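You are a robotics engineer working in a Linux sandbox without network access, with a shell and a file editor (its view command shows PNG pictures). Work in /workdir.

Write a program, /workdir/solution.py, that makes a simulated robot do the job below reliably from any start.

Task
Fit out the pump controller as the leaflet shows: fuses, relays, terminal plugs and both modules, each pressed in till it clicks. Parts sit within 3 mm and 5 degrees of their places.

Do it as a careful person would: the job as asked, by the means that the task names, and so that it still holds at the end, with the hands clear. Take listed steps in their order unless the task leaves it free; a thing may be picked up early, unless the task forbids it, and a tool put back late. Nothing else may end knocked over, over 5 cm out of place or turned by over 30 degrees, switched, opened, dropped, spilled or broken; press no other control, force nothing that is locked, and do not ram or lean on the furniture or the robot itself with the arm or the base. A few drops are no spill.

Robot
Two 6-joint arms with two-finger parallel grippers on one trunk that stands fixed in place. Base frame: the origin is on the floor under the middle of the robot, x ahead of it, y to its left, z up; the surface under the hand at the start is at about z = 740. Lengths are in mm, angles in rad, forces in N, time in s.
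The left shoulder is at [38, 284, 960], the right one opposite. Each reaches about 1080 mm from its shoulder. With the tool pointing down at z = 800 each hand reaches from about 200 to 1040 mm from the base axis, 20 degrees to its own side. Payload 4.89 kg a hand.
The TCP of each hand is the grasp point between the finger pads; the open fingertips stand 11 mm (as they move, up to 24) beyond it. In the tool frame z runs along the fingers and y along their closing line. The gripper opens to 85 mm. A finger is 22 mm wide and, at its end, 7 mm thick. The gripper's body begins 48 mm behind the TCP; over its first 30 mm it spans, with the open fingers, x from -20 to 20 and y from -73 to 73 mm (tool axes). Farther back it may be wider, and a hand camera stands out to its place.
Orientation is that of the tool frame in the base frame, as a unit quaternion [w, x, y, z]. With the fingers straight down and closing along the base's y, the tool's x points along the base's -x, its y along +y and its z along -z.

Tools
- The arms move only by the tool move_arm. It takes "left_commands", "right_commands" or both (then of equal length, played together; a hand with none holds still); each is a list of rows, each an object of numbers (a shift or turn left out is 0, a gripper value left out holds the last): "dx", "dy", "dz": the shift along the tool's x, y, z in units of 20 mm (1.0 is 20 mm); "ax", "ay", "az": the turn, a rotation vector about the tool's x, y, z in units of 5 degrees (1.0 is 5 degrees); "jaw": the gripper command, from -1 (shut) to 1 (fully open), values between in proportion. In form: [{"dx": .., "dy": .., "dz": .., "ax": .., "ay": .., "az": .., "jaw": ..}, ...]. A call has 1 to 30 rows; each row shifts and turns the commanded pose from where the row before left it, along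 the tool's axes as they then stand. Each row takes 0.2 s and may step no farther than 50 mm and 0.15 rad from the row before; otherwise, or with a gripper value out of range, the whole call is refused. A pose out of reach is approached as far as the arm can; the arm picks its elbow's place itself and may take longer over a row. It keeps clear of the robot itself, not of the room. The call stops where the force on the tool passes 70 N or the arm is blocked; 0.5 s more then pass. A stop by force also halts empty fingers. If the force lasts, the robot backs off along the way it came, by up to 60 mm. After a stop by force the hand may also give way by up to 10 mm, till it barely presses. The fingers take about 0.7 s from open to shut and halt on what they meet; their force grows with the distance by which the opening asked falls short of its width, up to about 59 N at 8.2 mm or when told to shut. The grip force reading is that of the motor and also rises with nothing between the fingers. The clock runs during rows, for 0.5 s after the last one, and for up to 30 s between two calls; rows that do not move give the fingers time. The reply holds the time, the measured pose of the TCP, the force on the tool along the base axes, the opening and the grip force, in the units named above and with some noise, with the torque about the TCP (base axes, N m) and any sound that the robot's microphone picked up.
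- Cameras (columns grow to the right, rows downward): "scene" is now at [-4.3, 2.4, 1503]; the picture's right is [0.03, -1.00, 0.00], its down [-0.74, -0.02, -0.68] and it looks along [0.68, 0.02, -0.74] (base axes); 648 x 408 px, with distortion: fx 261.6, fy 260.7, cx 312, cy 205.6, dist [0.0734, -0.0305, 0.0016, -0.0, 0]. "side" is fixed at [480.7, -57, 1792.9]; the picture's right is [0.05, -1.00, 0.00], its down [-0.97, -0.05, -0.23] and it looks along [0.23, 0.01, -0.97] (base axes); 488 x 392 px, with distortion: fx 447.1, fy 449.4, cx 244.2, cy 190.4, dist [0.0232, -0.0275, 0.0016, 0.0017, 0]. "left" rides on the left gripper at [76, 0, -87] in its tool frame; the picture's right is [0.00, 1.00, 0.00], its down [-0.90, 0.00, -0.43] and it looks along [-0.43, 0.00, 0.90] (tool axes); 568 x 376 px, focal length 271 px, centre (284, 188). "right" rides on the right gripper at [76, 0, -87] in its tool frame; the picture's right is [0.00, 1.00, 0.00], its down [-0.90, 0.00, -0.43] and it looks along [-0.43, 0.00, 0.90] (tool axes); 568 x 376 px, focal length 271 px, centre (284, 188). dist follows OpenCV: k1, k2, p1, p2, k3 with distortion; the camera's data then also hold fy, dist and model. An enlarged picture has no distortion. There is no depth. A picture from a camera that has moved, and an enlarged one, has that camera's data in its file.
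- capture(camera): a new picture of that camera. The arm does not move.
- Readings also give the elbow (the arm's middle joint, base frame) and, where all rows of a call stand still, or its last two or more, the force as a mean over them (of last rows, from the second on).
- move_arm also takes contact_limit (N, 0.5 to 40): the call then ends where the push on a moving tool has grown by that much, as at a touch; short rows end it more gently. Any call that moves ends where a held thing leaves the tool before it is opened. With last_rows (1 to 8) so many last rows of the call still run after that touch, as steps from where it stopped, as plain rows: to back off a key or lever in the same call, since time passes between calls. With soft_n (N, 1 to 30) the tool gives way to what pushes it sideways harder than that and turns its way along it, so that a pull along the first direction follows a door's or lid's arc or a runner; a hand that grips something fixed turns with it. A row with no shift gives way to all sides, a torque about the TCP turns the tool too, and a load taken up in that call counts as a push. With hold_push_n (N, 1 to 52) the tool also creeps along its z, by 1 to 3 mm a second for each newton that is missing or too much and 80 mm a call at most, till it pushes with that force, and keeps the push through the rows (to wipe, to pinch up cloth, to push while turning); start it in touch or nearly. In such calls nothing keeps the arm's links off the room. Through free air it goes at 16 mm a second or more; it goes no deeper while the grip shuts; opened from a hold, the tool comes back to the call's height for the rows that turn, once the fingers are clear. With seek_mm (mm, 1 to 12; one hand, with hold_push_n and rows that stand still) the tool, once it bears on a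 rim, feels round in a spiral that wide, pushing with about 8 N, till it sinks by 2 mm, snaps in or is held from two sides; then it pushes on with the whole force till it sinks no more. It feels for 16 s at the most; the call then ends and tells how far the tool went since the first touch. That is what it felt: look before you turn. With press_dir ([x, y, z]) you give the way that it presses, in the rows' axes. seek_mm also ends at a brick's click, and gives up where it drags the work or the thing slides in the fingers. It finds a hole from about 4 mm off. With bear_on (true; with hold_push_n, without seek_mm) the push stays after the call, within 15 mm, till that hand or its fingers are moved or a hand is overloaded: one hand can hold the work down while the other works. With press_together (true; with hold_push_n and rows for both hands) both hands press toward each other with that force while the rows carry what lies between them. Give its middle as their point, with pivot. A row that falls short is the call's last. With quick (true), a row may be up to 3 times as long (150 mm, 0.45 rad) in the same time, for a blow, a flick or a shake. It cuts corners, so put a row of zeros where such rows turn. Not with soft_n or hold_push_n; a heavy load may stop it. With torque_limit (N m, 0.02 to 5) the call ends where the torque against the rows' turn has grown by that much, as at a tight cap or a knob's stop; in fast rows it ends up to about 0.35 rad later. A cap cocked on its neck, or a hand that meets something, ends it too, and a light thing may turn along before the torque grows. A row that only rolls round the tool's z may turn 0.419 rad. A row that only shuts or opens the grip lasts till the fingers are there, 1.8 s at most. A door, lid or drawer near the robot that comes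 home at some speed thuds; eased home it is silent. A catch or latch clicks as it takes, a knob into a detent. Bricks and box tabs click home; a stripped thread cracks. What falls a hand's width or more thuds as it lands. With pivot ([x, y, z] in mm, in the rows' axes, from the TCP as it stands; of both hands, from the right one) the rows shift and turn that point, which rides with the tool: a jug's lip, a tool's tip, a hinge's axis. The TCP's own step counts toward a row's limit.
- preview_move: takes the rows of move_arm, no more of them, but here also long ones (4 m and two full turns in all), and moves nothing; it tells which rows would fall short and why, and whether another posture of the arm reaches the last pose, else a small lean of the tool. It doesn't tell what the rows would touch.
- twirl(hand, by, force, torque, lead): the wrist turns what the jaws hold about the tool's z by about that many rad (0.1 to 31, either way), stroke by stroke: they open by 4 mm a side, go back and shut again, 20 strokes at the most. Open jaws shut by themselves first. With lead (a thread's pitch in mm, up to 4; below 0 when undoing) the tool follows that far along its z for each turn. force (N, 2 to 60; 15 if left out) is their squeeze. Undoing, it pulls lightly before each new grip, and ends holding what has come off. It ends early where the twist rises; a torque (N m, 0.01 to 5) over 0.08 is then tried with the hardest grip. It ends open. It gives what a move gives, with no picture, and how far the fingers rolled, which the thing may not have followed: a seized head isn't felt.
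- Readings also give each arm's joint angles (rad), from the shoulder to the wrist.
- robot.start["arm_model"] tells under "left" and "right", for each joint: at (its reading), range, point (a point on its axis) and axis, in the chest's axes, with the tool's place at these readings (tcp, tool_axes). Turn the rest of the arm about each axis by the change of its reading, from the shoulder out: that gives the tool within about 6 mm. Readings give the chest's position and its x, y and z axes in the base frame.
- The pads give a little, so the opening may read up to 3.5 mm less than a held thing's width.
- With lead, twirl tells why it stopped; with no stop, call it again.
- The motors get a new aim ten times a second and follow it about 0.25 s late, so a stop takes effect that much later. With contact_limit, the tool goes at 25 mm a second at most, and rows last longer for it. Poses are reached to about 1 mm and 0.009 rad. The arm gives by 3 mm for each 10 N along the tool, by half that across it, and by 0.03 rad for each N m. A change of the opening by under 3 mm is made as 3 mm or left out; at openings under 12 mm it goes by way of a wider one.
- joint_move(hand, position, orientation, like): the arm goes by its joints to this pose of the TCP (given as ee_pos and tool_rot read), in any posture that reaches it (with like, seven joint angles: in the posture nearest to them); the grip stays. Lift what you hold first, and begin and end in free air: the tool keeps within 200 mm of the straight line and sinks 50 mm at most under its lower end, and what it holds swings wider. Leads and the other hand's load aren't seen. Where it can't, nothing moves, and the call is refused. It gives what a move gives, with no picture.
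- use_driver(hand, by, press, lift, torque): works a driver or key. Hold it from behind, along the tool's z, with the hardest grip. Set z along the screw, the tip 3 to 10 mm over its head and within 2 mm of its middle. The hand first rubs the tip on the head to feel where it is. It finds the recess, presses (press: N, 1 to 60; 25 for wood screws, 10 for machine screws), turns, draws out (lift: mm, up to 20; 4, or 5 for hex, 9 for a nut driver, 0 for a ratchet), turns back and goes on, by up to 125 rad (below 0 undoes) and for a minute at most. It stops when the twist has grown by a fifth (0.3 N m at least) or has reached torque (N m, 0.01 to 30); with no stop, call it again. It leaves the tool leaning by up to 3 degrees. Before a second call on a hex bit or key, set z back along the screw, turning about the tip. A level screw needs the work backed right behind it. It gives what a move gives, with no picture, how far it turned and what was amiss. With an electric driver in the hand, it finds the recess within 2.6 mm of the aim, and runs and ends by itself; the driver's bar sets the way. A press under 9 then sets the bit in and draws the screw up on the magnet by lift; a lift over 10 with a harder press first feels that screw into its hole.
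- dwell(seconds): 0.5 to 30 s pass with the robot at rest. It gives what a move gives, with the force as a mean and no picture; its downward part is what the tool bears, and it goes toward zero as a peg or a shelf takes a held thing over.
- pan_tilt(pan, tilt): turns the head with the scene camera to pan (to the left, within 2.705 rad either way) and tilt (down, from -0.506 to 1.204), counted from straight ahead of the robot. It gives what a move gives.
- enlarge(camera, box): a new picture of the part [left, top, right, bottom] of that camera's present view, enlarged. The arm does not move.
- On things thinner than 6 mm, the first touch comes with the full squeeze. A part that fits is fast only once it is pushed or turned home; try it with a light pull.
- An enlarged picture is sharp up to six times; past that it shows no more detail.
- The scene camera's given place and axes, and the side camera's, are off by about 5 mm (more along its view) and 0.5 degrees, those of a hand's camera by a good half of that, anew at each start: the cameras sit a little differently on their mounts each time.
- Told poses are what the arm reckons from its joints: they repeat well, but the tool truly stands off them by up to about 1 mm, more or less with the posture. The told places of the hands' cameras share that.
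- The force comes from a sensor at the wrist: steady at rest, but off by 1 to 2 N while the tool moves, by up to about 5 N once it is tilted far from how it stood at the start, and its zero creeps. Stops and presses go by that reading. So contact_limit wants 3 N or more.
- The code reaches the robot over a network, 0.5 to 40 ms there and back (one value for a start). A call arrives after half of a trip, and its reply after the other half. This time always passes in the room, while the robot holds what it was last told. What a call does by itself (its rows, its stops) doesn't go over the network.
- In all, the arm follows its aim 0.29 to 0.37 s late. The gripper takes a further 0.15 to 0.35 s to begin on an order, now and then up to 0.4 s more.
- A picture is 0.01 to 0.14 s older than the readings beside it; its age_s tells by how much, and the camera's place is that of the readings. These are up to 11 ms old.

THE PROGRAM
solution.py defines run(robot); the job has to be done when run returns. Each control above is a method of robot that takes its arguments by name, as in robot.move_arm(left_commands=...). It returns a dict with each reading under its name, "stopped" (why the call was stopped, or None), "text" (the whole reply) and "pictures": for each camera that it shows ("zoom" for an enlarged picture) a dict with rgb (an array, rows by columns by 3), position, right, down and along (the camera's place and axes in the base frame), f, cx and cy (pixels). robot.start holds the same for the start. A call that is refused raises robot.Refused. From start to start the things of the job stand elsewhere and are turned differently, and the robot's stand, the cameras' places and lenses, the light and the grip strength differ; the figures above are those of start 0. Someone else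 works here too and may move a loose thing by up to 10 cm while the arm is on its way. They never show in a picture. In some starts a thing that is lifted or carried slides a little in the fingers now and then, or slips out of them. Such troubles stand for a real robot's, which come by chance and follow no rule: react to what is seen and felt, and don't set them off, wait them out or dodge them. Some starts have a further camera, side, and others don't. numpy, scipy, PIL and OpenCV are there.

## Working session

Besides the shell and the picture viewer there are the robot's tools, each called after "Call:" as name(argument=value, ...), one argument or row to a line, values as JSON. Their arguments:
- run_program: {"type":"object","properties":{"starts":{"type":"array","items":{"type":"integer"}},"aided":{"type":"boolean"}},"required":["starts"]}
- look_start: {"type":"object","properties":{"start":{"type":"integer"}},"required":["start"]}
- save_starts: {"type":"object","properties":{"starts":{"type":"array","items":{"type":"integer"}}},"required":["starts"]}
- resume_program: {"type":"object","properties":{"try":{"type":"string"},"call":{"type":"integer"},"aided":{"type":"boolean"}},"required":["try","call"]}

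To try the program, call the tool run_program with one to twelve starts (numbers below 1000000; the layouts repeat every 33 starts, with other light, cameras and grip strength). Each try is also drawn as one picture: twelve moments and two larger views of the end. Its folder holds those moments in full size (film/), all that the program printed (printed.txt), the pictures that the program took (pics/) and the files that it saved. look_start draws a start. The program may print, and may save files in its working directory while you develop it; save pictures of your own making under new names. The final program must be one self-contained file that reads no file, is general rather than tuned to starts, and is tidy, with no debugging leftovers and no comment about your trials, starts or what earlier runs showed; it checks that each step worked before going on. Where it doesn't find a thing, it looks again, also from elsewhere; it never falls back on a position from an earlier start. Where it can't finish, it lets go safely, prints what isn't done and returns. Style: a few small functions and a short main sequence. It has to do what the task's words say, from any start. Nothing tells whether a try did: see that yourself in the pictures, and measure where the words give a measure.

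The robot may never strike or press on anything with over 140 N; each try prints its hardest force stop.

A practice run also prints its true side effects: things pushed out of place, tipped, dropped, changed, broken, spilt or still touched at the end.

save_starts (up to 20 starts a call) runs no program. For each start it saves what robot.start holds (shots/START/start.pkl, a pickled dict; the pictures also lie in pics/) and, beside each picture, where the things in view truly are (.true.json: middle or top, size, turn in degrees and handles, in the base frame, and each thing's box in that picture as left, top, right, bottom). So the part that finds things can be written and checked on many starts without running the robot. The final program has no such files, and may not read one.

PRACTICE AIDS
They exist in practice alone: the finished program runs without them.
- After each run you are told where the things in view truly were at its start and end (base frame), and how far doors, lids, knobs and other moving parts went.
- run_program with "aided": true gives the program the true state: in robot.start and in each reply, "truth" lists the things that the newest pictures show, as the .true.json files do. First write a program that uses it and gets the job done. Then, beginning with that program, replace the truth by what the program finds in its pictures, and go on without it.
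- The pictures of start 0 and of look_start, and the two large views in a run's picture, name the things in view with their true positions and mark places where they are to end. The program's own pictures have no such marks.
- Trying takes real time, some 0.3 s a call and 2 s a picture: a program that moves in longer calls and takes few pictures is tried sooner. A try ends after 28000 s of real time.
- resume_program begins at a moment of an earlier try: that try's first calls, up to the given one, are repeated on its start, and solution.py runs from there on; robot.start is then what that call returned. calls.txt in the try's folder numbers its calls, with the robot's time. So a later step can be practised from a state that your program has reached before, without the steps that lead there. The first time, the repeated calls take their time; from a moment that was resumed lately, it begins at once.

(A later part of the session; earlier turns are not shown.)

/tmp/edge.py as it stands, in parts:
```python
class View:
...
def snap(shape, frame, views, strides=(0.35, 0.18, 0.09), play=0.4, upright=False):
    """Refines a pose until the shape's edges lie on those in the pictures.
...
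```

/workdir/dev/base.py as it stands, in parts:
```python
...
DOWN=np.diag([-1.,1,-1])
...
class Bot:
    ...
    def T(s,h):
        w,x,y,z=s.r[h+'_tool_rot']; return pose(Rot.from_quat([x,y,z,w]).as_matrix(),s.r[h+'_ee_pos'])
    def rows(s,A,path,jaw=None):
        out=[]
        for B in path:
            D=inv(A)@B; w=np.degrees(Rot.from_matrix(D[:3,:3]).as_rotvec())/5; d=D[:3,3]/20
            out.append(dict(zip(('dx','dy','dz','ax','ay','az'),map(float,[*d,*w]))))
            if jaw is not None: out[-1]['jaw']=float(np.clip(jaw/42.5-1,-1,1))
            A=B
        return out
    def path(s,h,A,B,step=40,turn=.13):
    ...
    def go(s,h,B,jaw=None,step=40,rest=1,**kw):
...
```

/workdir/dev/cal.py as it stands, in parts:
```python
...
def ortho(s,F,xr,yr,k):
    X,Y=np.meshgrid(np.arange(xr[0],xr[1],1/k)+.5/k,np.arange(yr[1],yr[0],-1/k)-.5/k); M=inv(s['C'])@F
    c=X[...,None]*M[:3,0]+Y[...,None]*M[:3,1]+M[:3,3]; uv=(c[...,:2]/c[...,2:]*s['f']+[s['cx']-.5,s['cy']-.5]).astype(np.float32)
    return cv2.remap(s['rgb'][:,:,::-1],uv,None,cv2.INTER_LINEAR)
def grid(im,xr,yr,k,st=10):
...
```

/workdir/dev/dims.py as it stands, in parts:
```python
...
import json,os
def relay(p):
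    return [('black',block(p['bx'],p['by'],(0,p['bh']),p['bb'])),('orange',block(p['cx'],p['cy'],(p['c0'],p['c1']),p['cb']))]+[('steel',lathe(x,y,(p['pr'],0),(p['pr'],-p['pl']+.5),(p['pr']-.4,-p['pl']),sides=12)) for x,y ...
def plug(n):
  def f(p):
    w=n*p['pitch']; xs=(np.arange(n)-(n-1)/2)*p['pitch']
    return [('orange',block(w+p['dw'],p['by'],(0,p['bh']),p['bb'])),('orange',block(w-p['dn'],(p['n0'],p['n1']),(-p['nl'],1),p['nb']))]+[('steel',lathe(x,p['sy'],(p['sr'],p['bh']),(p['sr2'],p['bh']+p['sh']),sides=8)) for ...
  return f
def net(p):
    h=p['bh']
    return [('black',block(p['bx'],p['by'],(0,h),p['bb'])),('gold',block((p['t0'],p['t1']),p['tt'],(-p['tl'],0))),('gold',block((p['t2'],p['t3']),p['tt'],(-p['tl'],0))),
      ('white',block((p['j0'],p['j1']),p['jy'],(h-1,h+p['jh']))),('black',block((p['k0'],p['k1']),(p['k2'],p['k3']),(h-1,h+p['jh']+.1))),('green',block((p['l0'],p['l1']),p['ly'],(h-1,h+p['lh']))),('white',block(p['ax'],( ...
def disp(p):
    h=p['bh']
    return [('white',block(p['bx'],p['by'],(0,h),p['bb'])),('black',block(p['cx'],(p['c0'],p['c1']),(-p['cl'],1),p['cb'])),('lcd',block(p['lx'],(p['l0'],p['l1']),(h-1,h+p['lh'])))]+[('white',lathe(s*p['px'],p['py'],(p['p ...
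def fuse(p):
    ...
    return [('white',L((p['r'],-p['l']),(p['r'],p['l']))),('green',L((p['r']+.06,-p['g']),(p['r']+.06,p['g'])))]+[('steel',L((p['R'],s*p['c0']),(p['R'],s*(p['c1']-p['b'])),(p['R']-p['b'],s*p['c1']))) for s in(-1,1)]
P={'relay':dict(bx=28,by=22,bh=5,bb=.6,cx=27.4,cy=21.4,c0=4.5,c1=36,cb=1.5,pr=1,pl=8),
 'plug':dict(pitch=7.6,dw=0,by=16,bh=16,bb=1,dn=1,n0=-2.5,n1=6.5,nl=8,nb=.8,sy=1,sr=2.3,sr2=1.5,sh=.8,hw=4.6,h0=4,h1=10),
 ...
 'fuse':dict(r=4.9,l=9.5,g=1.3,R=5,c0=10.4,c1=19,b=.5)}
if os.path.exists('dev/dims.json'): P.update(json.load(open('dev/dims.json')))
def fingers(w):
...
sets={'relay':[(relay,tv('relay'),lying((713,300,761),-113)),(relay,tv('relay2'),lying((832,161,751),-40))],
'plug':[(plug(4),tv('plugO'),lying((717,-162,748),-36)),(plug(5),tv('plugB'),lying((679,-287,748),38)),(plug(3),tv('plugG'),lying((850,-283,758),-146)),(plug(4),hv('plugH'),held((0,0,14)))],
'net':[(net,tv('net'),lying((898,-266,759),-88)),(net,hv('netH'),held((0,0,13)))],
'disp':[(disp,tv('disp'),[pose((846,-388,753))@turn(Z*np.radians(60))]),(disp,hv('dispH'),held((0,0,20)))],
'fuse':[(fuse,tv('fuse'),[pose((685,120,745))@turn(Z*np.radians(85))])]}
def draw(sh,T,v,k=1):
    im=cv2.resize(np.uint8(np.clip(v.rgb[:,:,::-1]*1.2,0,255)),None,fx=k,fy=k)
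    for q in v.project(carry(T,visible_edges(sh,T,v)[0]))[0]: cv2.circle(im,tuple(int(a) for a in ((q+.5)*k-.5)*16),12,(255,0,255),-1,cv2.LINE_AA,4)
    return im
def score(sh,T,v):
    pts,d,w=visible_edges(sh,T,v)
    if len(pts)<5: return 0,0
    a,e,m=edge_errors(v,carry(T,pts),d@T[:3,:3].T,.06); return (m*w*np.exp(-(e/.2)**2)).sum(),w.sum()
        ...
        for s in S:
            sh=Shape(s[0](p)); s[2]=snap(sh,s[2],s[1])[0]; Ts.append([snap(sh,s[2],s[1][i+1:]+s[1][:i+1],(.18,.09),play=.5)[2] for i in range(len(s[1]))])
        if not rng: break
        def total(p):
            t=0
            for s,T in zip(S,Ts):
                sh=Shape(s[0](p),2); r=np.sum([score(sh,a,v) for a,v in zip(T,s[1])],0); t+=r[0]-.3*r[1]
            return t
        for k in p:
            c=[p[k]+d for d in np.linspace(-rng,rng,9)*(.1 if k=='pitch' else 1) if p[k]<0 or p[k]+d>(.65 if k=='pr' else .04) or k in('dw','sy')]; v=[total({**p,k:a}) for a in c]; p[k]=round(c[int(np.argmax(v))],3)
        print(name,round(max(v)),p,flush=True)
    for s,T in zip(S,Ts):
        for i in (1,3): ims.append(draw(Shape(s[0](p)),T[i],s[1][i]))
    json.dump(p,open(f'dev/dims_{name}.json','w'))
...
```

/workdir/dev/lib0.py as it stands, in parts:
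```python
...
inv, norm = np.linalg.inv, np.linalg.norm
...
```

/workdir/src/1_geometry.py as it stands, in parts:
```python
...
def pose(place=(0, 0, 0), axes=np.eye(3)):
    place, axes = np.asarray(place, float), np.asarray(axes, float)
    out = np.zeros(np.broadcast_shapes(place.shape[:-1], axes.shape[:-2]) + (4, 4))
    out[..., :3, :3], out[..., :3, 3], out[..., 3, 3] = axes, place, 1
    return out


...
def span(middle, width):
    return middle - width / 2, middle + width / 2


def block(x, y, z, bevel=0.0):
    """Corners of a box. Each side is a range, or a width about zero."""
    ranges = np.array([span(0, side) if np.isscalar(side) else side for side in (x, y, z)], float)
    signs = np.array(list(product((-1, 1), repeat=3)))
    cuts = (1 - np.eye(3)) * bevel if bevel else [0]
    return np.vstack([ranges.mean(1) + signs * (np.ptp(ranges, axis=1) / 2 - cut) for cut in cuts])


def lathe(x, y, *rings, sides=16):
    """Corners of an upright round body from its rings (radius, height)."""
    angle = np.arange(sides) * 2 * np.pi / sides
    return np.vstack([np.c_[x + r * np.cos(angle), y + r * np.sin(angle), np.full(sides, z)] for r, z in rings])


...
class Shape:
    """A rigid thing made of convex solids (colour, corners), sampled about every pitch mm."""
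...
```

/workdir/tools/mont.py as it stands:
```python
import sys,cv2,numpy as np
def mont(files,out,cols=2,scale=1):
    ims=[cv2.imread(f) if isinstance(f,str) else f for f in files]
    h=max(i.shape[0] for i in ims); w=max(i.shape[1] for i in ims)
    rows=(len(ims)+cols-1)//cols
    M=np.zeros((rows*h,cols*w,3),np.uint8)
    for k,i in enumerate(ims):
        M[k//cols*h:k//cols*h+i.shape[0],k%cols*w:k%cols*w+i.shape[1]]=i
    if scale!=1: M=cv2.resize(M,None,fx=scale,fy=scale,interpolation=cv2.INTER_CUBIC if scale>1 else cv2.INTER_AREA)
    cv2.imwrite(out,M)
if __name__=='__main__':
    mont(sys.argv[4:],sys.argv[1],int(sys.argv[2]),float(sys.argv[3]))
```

View /tmp/m.png

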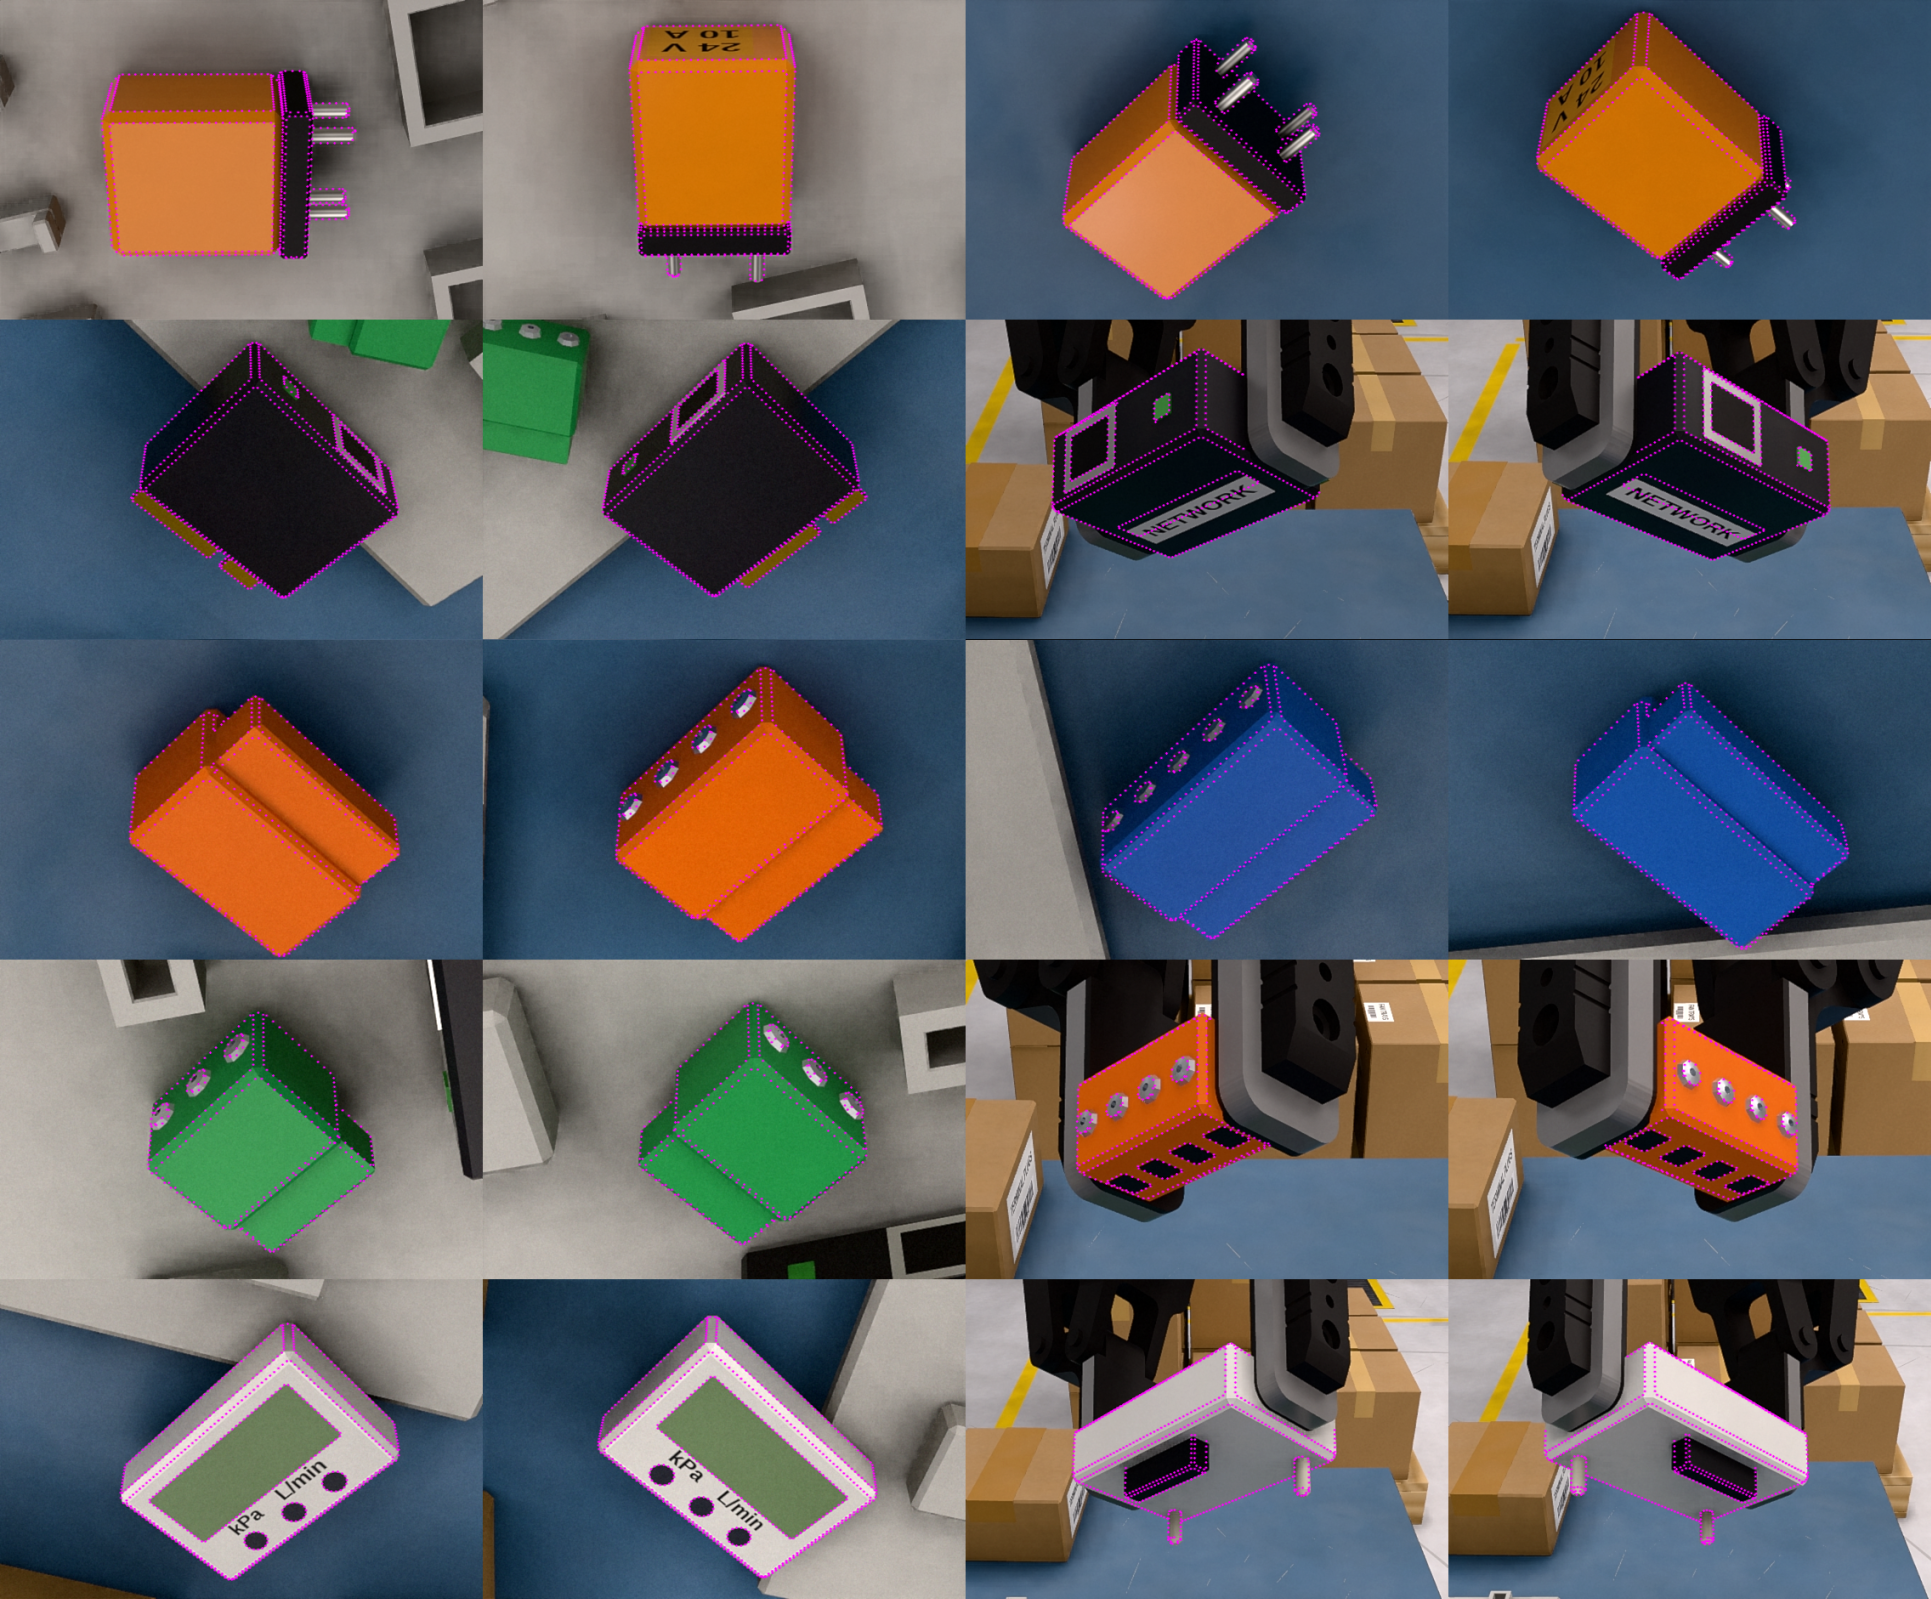

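```bash
cd /workdir; python3 - <<'E'
import json
P={k:json.load(open(f'dev/dims_{k}.json')) for k in('relay','net','plug','disp','fuse')}
P['net'].update(a0=12.6,a1=23,tl=8)
P['plug'].update(by=16,bh=16,bb=1.2,dn=2,n0=-3,n1=7,nl=8,nb=.8,sy=0,sr=2.3,sr2=1.3,sh=1,pitch=7.62,dw=0)
P['disp'].update(bh=14,lh=.4,pl=10,pr=1.8)
json.dump(P,open('dev/dims.json','w'))
s=open('dev/dims.py').read()
s=s.replace("(p['pr'],-p['pl']+.7),(p['pr']-.6,-p['pl'])","(p['pr'],-p['pl']+1.2),(p['pr']-.6,-p['pl'])")
s=s.replace("P={'relay'","""def ctrl(p):
    z=p['z']; S=[('green',block(300,150,(14.4,z)))]
    for x in(-120,-65,-10):
        S+=[('grey',block(span(x,p['rx']),span(48,p['ry']),(16,p['rz'])))]+[('black',block(span(x+a,p['hw']),span(48+b,p['hw']),(27,p['rz']+.03))) for a,b in((-8,6),(-8,-6),(8,3.5),(8,-3.5))]
        S+=[('black',block(sorted((x+s*p['f0'],x+s*p['f1'])),span(p['fy'],p['fw']),(16,p['fz']),.6)) for s in(-1,1)]
    for x,n in((-120,3),(-60,4),(p['xb'],5)):
        w=n*7.62
        S+=[('o',block(span(x,w+p['ho']),(p['y0'],p['y1']),(16,p['hz']))),('o',block(span(x,w+p['hi']),(p['y2'],p['y3']),(20,p['hz']+.03))),('o',block(span(x,w+p['wo']),(p['y4'],p['y5']),(16,p['wz']),.4))]
    S+=[('w',block((p['n0'],p['n1']),(p['n2'],p['n3']),(16,p['nz']))),('b',block((p['s0'],p['s1']),span(48,p['sw']),(20,p['nz']+.03))),('b',block((p['s2'],p['s3']),span(48,p['sw']),(20,p['nz']+.03)))]
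    S+=[('w',block((p['d0'],p['d1']),(p['d2'],p['d3']),(16,p['dz']))),('b',block(span(100,p['ex']),(p['e0'],p['e1']),(20,p['dz']+.03)))]
    for x in(78,122): S+=[('w',lathe(x,p['py'],(p['pR'],16),(p['pR'],p['pz']))),('b',lathe(x,p['py'],(p['pi'],20),(p['pi'],p['pz']+.03)))]
    S+=[('b',block((p['t0'],p['t1']),(p['t2'],p['t3']),(14,p['tz']),p['tb'])),('w',block((p['u0'],p['u1']),(p['u2'],p['u3']),(40,p['tz']+.1)))]
    return S
P={'ctrl':dict(z=16,rx=34,ry=28,rz=28,hw=5,f0=10.5,f1=22.5,fy=-4,fw=16,fz=20,xb=8,ho=4,y0=-60.3,y1=-47.7,hz=25.5,hi=.5,y2=-59,y3=-49,wo=4,y4=-47,y5=-45.5,wz=30,n0=33,n1=81,n2=42,n3=54,nz=27,s0=36.5,s1=49.3,s2=50.7,s3=77.5,sw=4.4,d0=85,d1=115,d2=-29.5,d3=-18.5,dz=27,ex=26.5,e0=-27.7,e1=-20.3,py=-48,pR=5,pz=26.3,pi=3,t0=102,t1=146,t2=20,t3=68,tz=45,tb=3,u0=110,u1=138,u2=33,u3=55),'relay'""")
s=s.replace("sets={","sets={'ctrl':[(ctrl,[View(s,s['C']) for s in B[9:49] if s['tag']!='ctrlR'],[pose((653.1,-34.4,762.5+7))])],\n")
s=s.replace("for i in (1,3):","for i in ((1,3) if name!='ctrl' else (1,2,5,6,7,9,10,13,14,15,18,23)):")
s=s.replace("sh=Shape(s[0](p),2); r=np.sum([score(sh,a,v) for a,v in zip(T,s[1])],0)","sol=s[0](p); sol=sol if name!='ctrl' else [a for a in sol if near(a)]; sh=Shape(sol,2); r=np.sum([score(sh,a,v) for a,v in zip(T,s[1])],0)")
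s=s.replace("        for k in p:\n","        for k in p:\n            ch=np.array([a[1].mean(0) for a,b in zip(S[0][0](p),S[0][0]({**p,k:p[k]+.1})) if abs(a[1]-b[1]).max()>0]); near=lambda a:norm(ch-a[1].mean(0),axis=1).min()<18\n")
s=s.replace("[snap(sh,s[2],s[1][i+1:]+s[1][:i+1],(.18,.09),play=.5)[2] for i in range(len(s[1]))]","[snap(sh,s[2],s[1][i+1:]+s[1][:i+1],(.18,.09),play=.5)[2] if name!='ctrl' else snap(sh,s[2],s[1][i//8*8:i//8*8+8],play=.001)[0] for i in range(len(s[1]))]")
open('dev/dims.py','w').write(s)
E
export OMP_NUM_THREADS=1; (timeout 560 python3 dev/dims.py "[2,.8,.3,.12,0]" ctrl > /tmp/o1 2>&1 &  timeout 560 python3 dev/dims.py "[.8,.4,.2,.1,.1,0]" plug disp net >/tmp/o2 2>&1; wait); (tail -2 /tmp/o1; for k in plug disp net; do grep ^$k /tmp/o2 | tail -1; done) | sed 's/np.float64//g; s/[()'"'"']//g'
```

```text
ctrl -122 {z: 15.925, rx: 34.0, ry: 28.0, rz: 28.0, hw: 5.3, f0: 10.425, f1: 22.5, fy: -3.925, fw: 16.125, fz: 22.875, xb: 8.2, ho: 4.125, y0: -59.375, y1: -47.2, hz: 25.425, hi: 0.7, y2: -57.375, y3: -50.0, wo: 4.275, y4: -47.3, y5: -45.3, wz: 29.6, n0: 32.725, n1: 80.8, n2: 41.925, n3: 54.075, nz: 27.0, s0: 36.225, s1: 50.3, s2: 50.325, s3: 76.6, sw: 4.325, d0: 84.8, d1: 114.925, d2: -29.5, d3: -18.425, dz: 27.125, ex: 27.2, e0: -27.825, e1: -21.675, py: -48.0, pR: 5.075, pz: 27.1, pi: 5.075, t0: 100.0, t1: 144.3, t2: 17.2, t3: 65.975, tz: 45.0, tb: 1.5, u0: 110.7, u1: 139.5, u2: 33.15, u3: 55.225}
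ctrl -118 {z: 15.925, rx: 34.03, ry: 28.03, rz: 27.94, hw: 5.33, f0: 10.425, f1: 22.53, fy: -3.955, fw: 16.095, fz: 22.935, xb: 8.17, ho: 4.215, y0: -59.375, y1: -47.2, hz: 25.425, hi: 0.7, y2: -57.375, y3: -50.0, wo: 4.155, y4: -47.39, y5: -45.3, wz: 29.6, n0: 32.725, n1: 80.83, n2: 41.955, n3: 54.105, nz: 26.94, s0: 36.285, s1: 50.24, s2: 50.295, s3: 76.54, sw: 4.325, d0: 84.77, d1: 114.895, d2: -29.53, d3: -18.425, dz: 27.095, ex: 27.32, e0: -27.825, e1: -21.675, py: -48.0, pR: 5.135, pz: 27.01, pi: 5.105, t0: 99.97, t1: 144.3, t2: 17.2, t3: 65.975, tz: 45.06, tb: 1.53, u0: 110.73, u1: 139.5, u2: 33.12, u3: 55.135}
plug 2013 {pitch: 7.642, dw: 0.0, by: 16.375, bh: 16.4, bb: 1.1, dn: 2.15, n0: -2.75, n1: 7.1, nl: 8.325, nb: 0.95, sy: -0.75, sr: 2.5, sr2: 0.825, sh: 1.0, hw: 4.5, h0: 4.25, h1: 10.325}
disp 1989 {bx: 55.8, by: 38.05, bh: 14.3, bb: 1.45, cx: 23.875, c0: 9.425, c1: 14.2, cl: 7.75, cb: 0.5, lx: 44.475, l0: -4.125, l1: 13.875, lh: 0.225, px: 21.95, py: -12.175, pr: 1.75, pl: 9.125, kx: 12.675, ky: -12.7, kr: 2.875}
net 2798 {bx: 46.0, by: 18.025, bh: 36.0, bb: 1.2, t0: -19.075, t1: -8.95, t2: -5.05, t3: 19.025, tt: 1.625, tl: 7.65, j0: -17.125, j1: -0.875, jy: 14.1, jh: 0.4, k0: -15.075, k1: -2.975, k2: -5.075, k3: 5.125, l0: 10.9, l1: 15.1, ly: 4.225, lh: 0.575, ax: 36.25, a0: 12.025, a1: 22.075}
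```

View /tmp/d_ctrl.png

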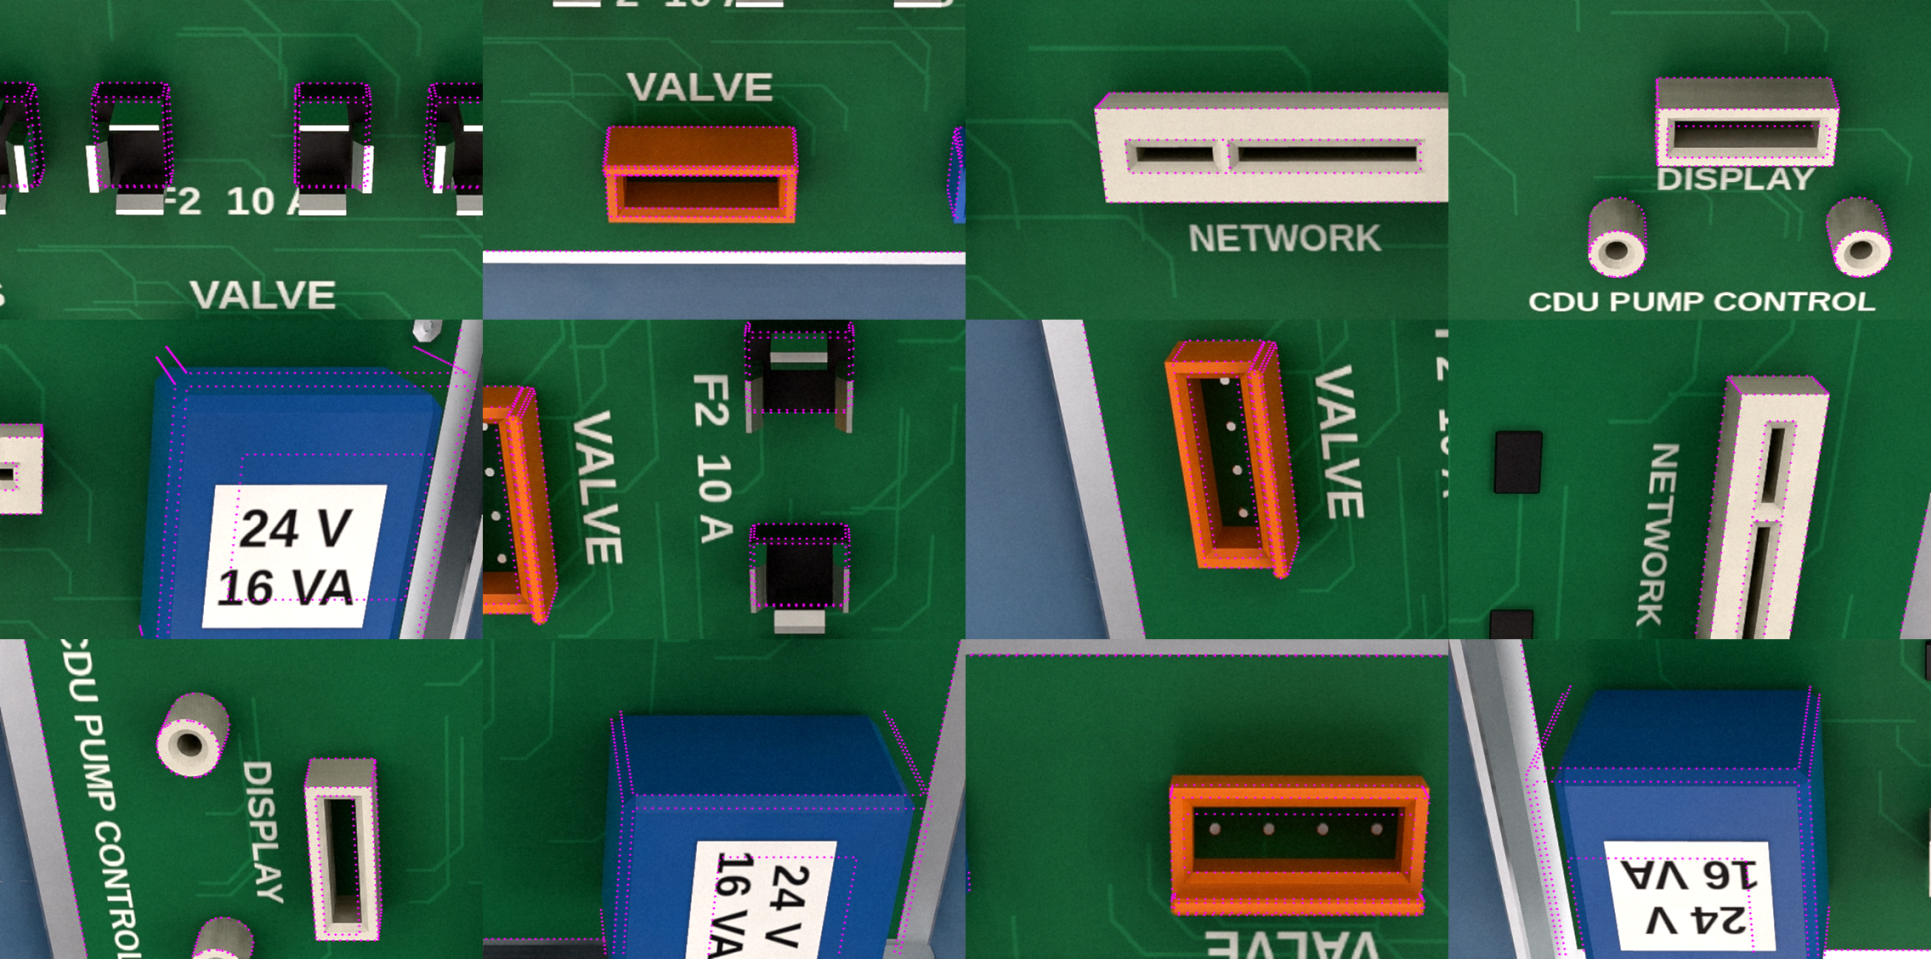

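```bash
cd /workdir; python3 - <<'E'
import json
P={k:json.load(open(f'dev/dims_{k}.json')) for k in('relay','net','plug','disp','fuse','ctrl')}
P['ctrl'].update(t0=100,t1=144,t2=18,t3=62,tb=2,u0=109,u1=135,u2=29,u3=51,y0=-60.6,y1=-47.4,y2=-59.7,y3=-48.3,hi=1.5,s1=49.5,s2=50.5,s3=77.5,e1=-20.2,pi=3.2,xb=8)
json.dump(P,open('dev/dims.json','w'))
E
export OMP_NUM_THREADS=1; timeout 560 python3 dev/dims.py "[.6,.3,.12,0]" ctrl | tail -1 | sed 's/np.float64//g; s/[()'"'"']//g' &
cat > /tmp/a.py <<'E'
import sys; sys.path.insert(0,'dev')
from dims import *
from cal import ortho,grid
f,vs,T0=sets['plug'][0]; sh=Shape(f(P['plug']),1.5); T=max([snap(sh,T@pose(-sh.middle),vs,(.5,.35,.18,.09)) for T in T0],key=lambda a:a[1])[0]; print(T.round(3))
top=np.hstack([draw(sh,snap(sh,T,[vs[i]],(.18,.09))[0],vs[i],2)[60:740,240:880] for i in(0,2,6)])
ims=[];k=3.2
def o(i,F,xr,yr,k): s=B[i]; im=ortho(s,s['Ts']['right']@F,xr,yr,k); return grid(np.uint8(255*(im/255)**.5),xr,yr,k,10 if k>3 else 20)
YZ=pose(axes=np.array([Y,-Z,-X]).T);XZ=pose(axes=np.array([X,-Z,Y]).T)
a=[o(i,pose((-11,0,0))@YZ,(-20,80),(-30,90),k) for i in(49,51,53,55)]+[o(58,pose((0,25,0))@XZ,(-50,50),(-30,90),k),o(60,pose((0,55,0))@XZ,(-50,50),(-30,90),k)]
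b=[o(57,YZ,(-120,120),(-30,150),2.66),o(62,XZ,(-120,120),(-30,150),2.66)]
W=1920; pad=lambda i:np.pad(i,((0,0),(0,W-i.shape[1]),(0,0)))
cv2.imwrite('/tmp/m.png',np.vstack([pad(top),pad(np.hstack(a)[:,:W]),pad(np.hstack(b))]))
E
python3 /tmp/a.py; wait
```

```text
[[   0.81    0.01   -0.58  718.94]
 [  -0.58    0.01   -0.81 -159.49]
 [  -0.      1.      0.01  749.99]
 [   0.      0.      0.      1.  ]]
ctrl 21 {z: 15.895, rx: 34.03, ry: 28.03, rz: 27.94, hw: 5.33, f0: 10.425, f1: 22.53, fy: -3.955, fw: 16.095, fz: 23.01, xb: 8.15, ho: 4.14, y0: -60.63, y1: -47.355, hz: 25.5, hi: 0.75, y2: -59.325, y3: -48.525, wo: 4.08, y4: -47.39, y5: -45.3, wz: 29.6, n0: 32.68, n1: 80.83, n2: 41.955, n3: 54.105, nz: 26.91, s0: 36.285, s1: 49.125, s2: 50.275, s3: 76.99, sw: 4.325, d0: 84.71, d1: 114.895, d2: -29.53, d3: -18.425, dz: 27.02, ex: 27.32, e0: -27.825, e1: -20.08, py: -48.0, pR: 5.165, pz: 26.95, pi: 3.455, t0: 99.79, t1: 144.225, t2: 17.1, t3: 62.24, tz: 45.765, tb: 2.0, u0: 109.525, u1: 134.775, u2: 28.775, u3: 51.345}
```

View /tmp/m.png

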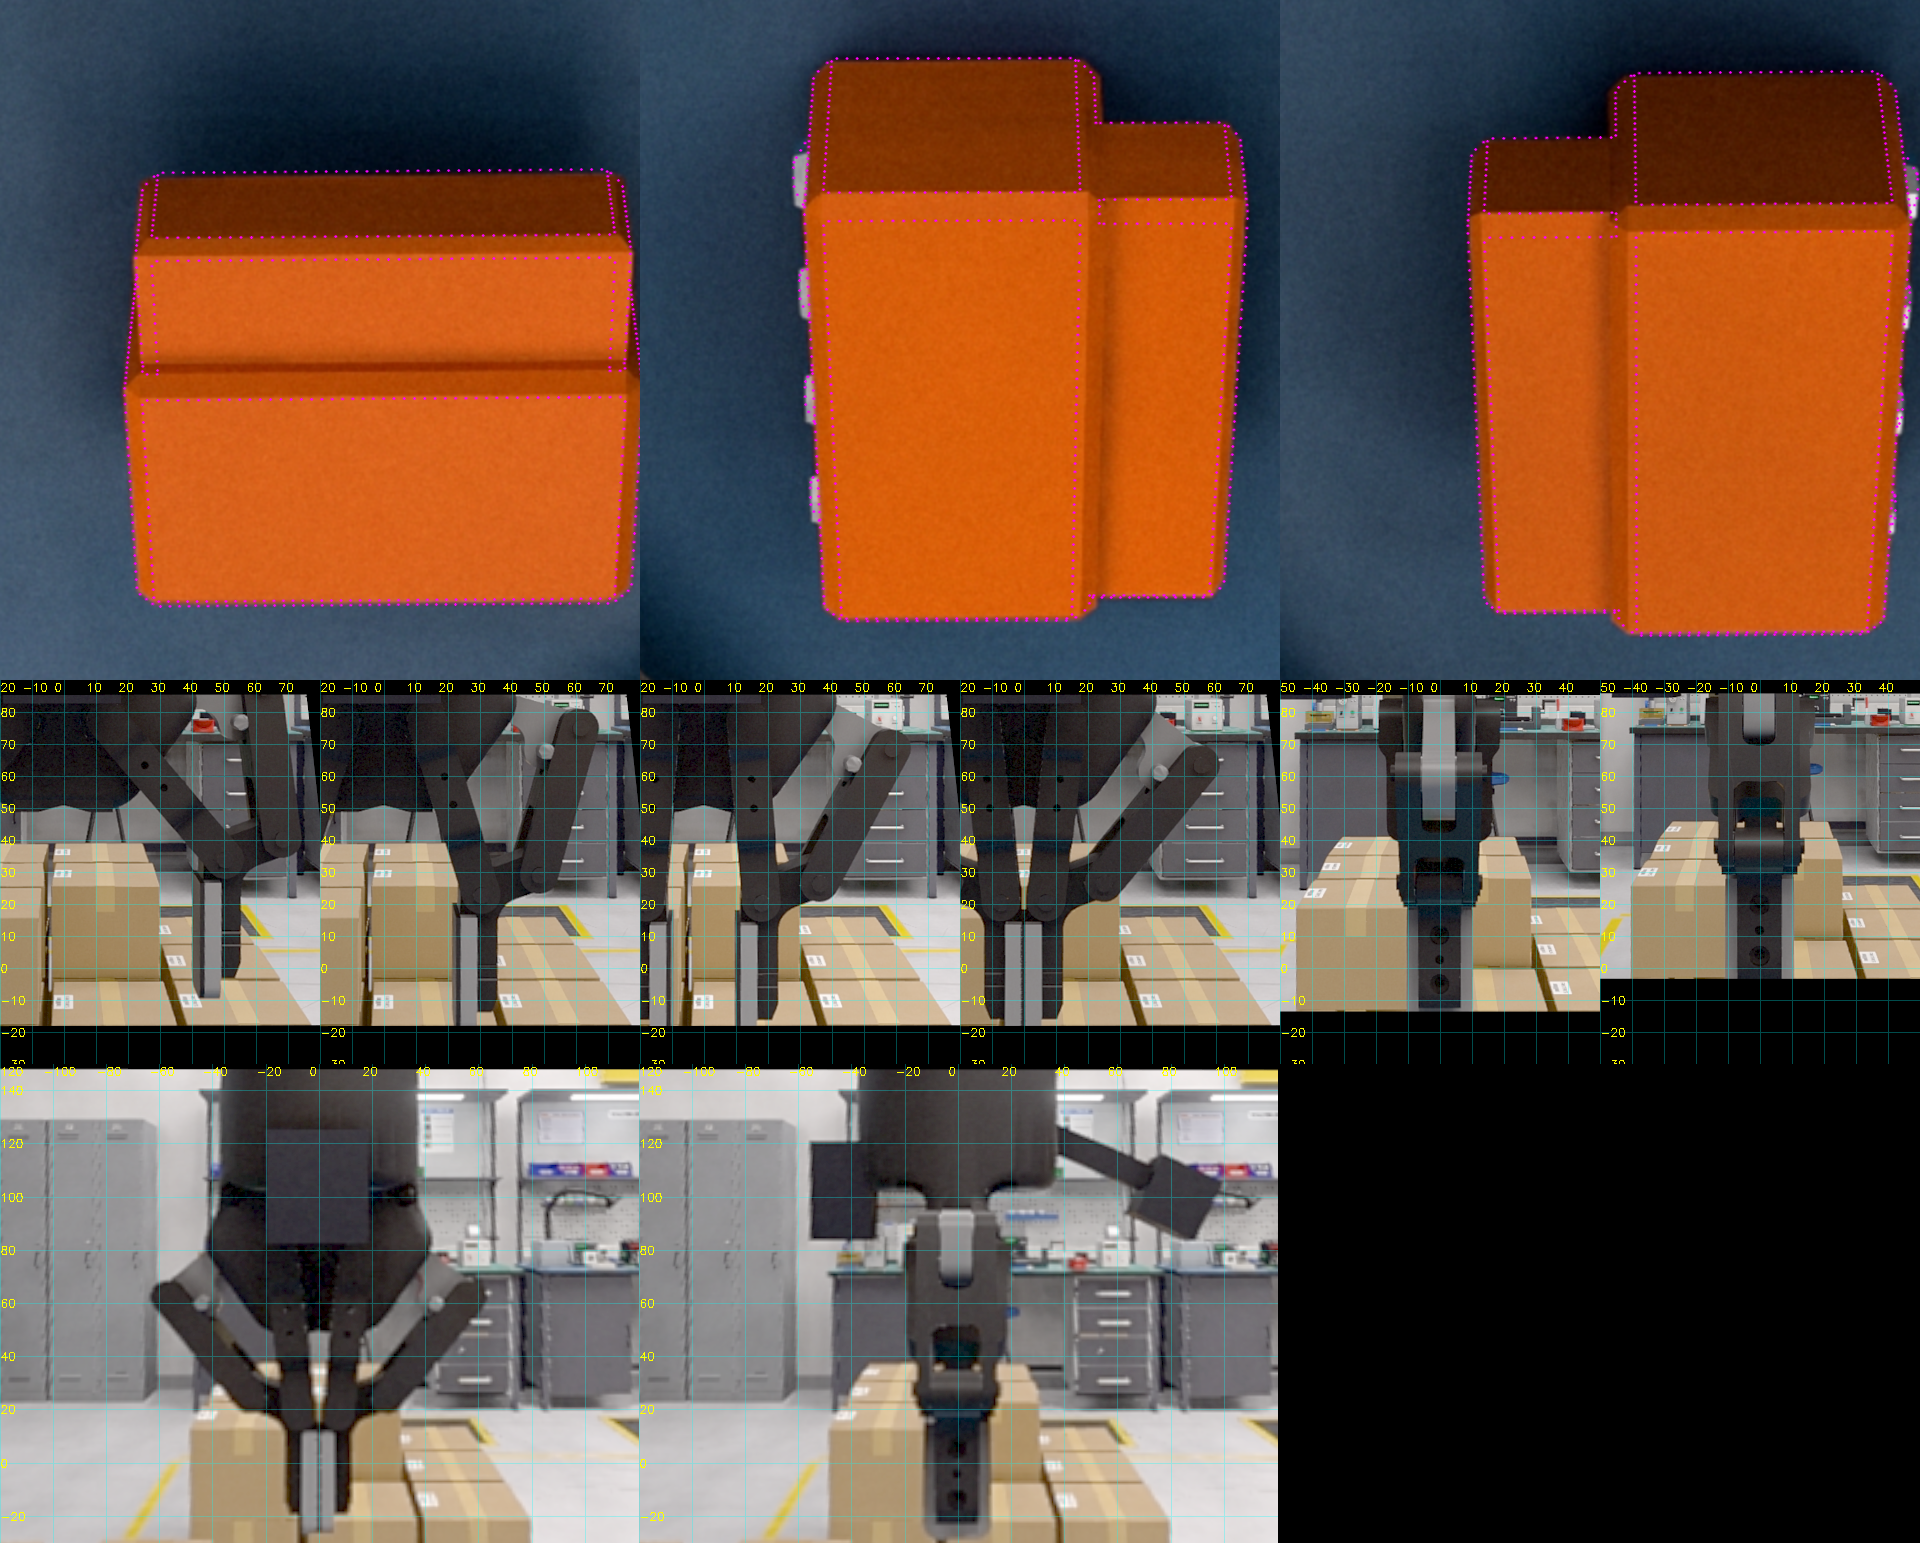

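```bash
cd /workdir; python3 - <<'E'
import json
P=json.load(open('dev/dims.json'))
P['plug'].update(by=16,bh=16,bb=1.0,dn=2,n0=-3,n1=6,nl=8,nb=.8,sy=-1,sr=2.4,sr2=1.5,sh=1,pitch=7.62,dw=0)
P['disp'].update(bh=14,lh=.4,pl=10,pr=1.75,c0=9.5,c1=14.5,cl=8,cb=.8,bx=56)
P['net'].update(tl=8,tb=.5)
json.dump(P,open('dev/dims.json','w'))
s=open('dev/dims.py').read()
s=s.replace("def relay(p)","def stub(x,y,l,b):\n    c=block(x,y,(-l+b,0)); return np.vstack([c,(c-np.sign(c-c.mean(0))*b)*[1,1,0]-[0,0,l]])\ndef relay(p)")
s=s.replace("block(w-p['dn'],(p['n0'],p['n1']),(-p['nl'],1),p['nb'])","stub(w-p['dn'],(p['n0'],p['n1']),p['nl'],p['nb'])").replace("block(p['cx'],(p['c0'],p['c1']),(-p['cl'],1),p['cb'])","stub(p['cx'],(p['c0'],p['c1']),p['cl'],p['cb'])")
s=s.replace("block((p['t0'],p['t1']),p['tt'],(-p['tl'],0))","stub((p['t0'],p['t1']),p['tt'],p['tl'],p['tb'])").replace("block((p['t2'],p['t3']),p['tt'],(-p['tl'],0))","stub((p['t2'],p['t3']),p['tt'],p['tl'],p['tb'])").replace("play=.5","play=.25")
open('dev/dims.py','w').write(s)
E
export OMP_NUM_THREADS=1; (timeout 560 python3 dev/dims.py "[.6,.3,.2,.1,.1,0]" plug > /tmp/o1 2>&1 &  timeout 560 python3 dev/dims.py "[.4,.2,.1,.1,0]" disp net >/tmp/o2 2>&1; wait); (tail -1 /tmp/o1; for k in disp net; do grep ^$k /tmp/o2 | tail -1; done) | sed 's/np.float64//g; s/[()'"'"']//g'
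cat > dev/e3.py <<'E'
def run(robot):
    b=Bot(robot); h='right'
    b.go(h,pose(DOWN,(560,-300,800)),jaw=0,rest=3)
    def step(rows,**k):
        p=np.array(b.r[h+'_ee_pos']); t=b.r['time']; b.r=robot.move_arm(right_commands=rows,**k); print(rows[0],len(rows),k,'moved',(b.r[h+'_ee_pos']-p).round(1),'dt %.1f'%(b.r['time']-t),b.r[h+'_tool_rot'],b.r[h+'_contact_force'],b.r['stopped'],'z',b.r[h+'_ee_pos'][2])
    for d in (0,0,.3,.3,.3,.3,-.3,-.3,-.3,-.3,1,-1,5,-5,0): step([{'dx':d/20}])
    for d in (.3,.3,-.3,-.3,2,-2): step([{'dy':d/20}])
    for d in (.3,.3,-.3,-.3): step([{'ay':d/5}])
    step([{'dz':.25}]*10,contact_limit=5); print(b.r['text'][:200],[k for k in b.r])
    step([{'dz':0}]); step([{'dz':-.1}]); step([{'dz':.05}]*6,contact_limit=5)
    step([{'dz':0}]*8,hold_push_n=30); print(b.r['text'][:200]); step([{'dz':0}]); step([{'dz':-1}])
    r=robot.enlarge(camera='right',box=[100.5,100,200,166]); print(r['text'],list(r))
E
cat dev/base.py dev/e3.py > solution.py
```

```text
plug 2556 {pitch: 7.622, dw: -0.0, by: 16.5, bh: 16.45, bb: 1.0, dn: 2.0, n0: -3.075, n1: 6.2, nl: 8.525, nb: 0.725, sy: -0.9, sr: 2.375, sr2: 1.95, sh: 0.9, hw: 4.6, h0: 4.25, h1: 10.5}
disp 2353 {bx: 56.1, by: 38.1, bh: 14.275, bb: 1.5, cx: 24.025, c0: 9.55, c1: 14.45, cl: 8.4, cb: 1.1, lx: 44.6, l0: -4.125, l1: 13.9, lh: 0.225, px: 22.05, py: -12.025, pr: 1.8, pl: 9.875, kx: 12.7, ky: -12.7, kr: 2.9}
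net 2751 {bx: 46.0, by: 18.025, bh: 36.0, bb: 1.2, t0: -19.05, t1: -9.0, t2: -5.05, t3: 19.05, tt: 1.675, tl: 8.025, j0: -17.1, j1: -0.9, jy: 14.1, jh: 0.4, k0: -15.05, k1: -2.975, k2: -5.075, k3: 5.125, l0: 10.9, l1: 15.1, ly: 4.225, lh: 0.55, ax: 36.275, a0: 12.0, a1: 22.025, tb: 0.4}
```

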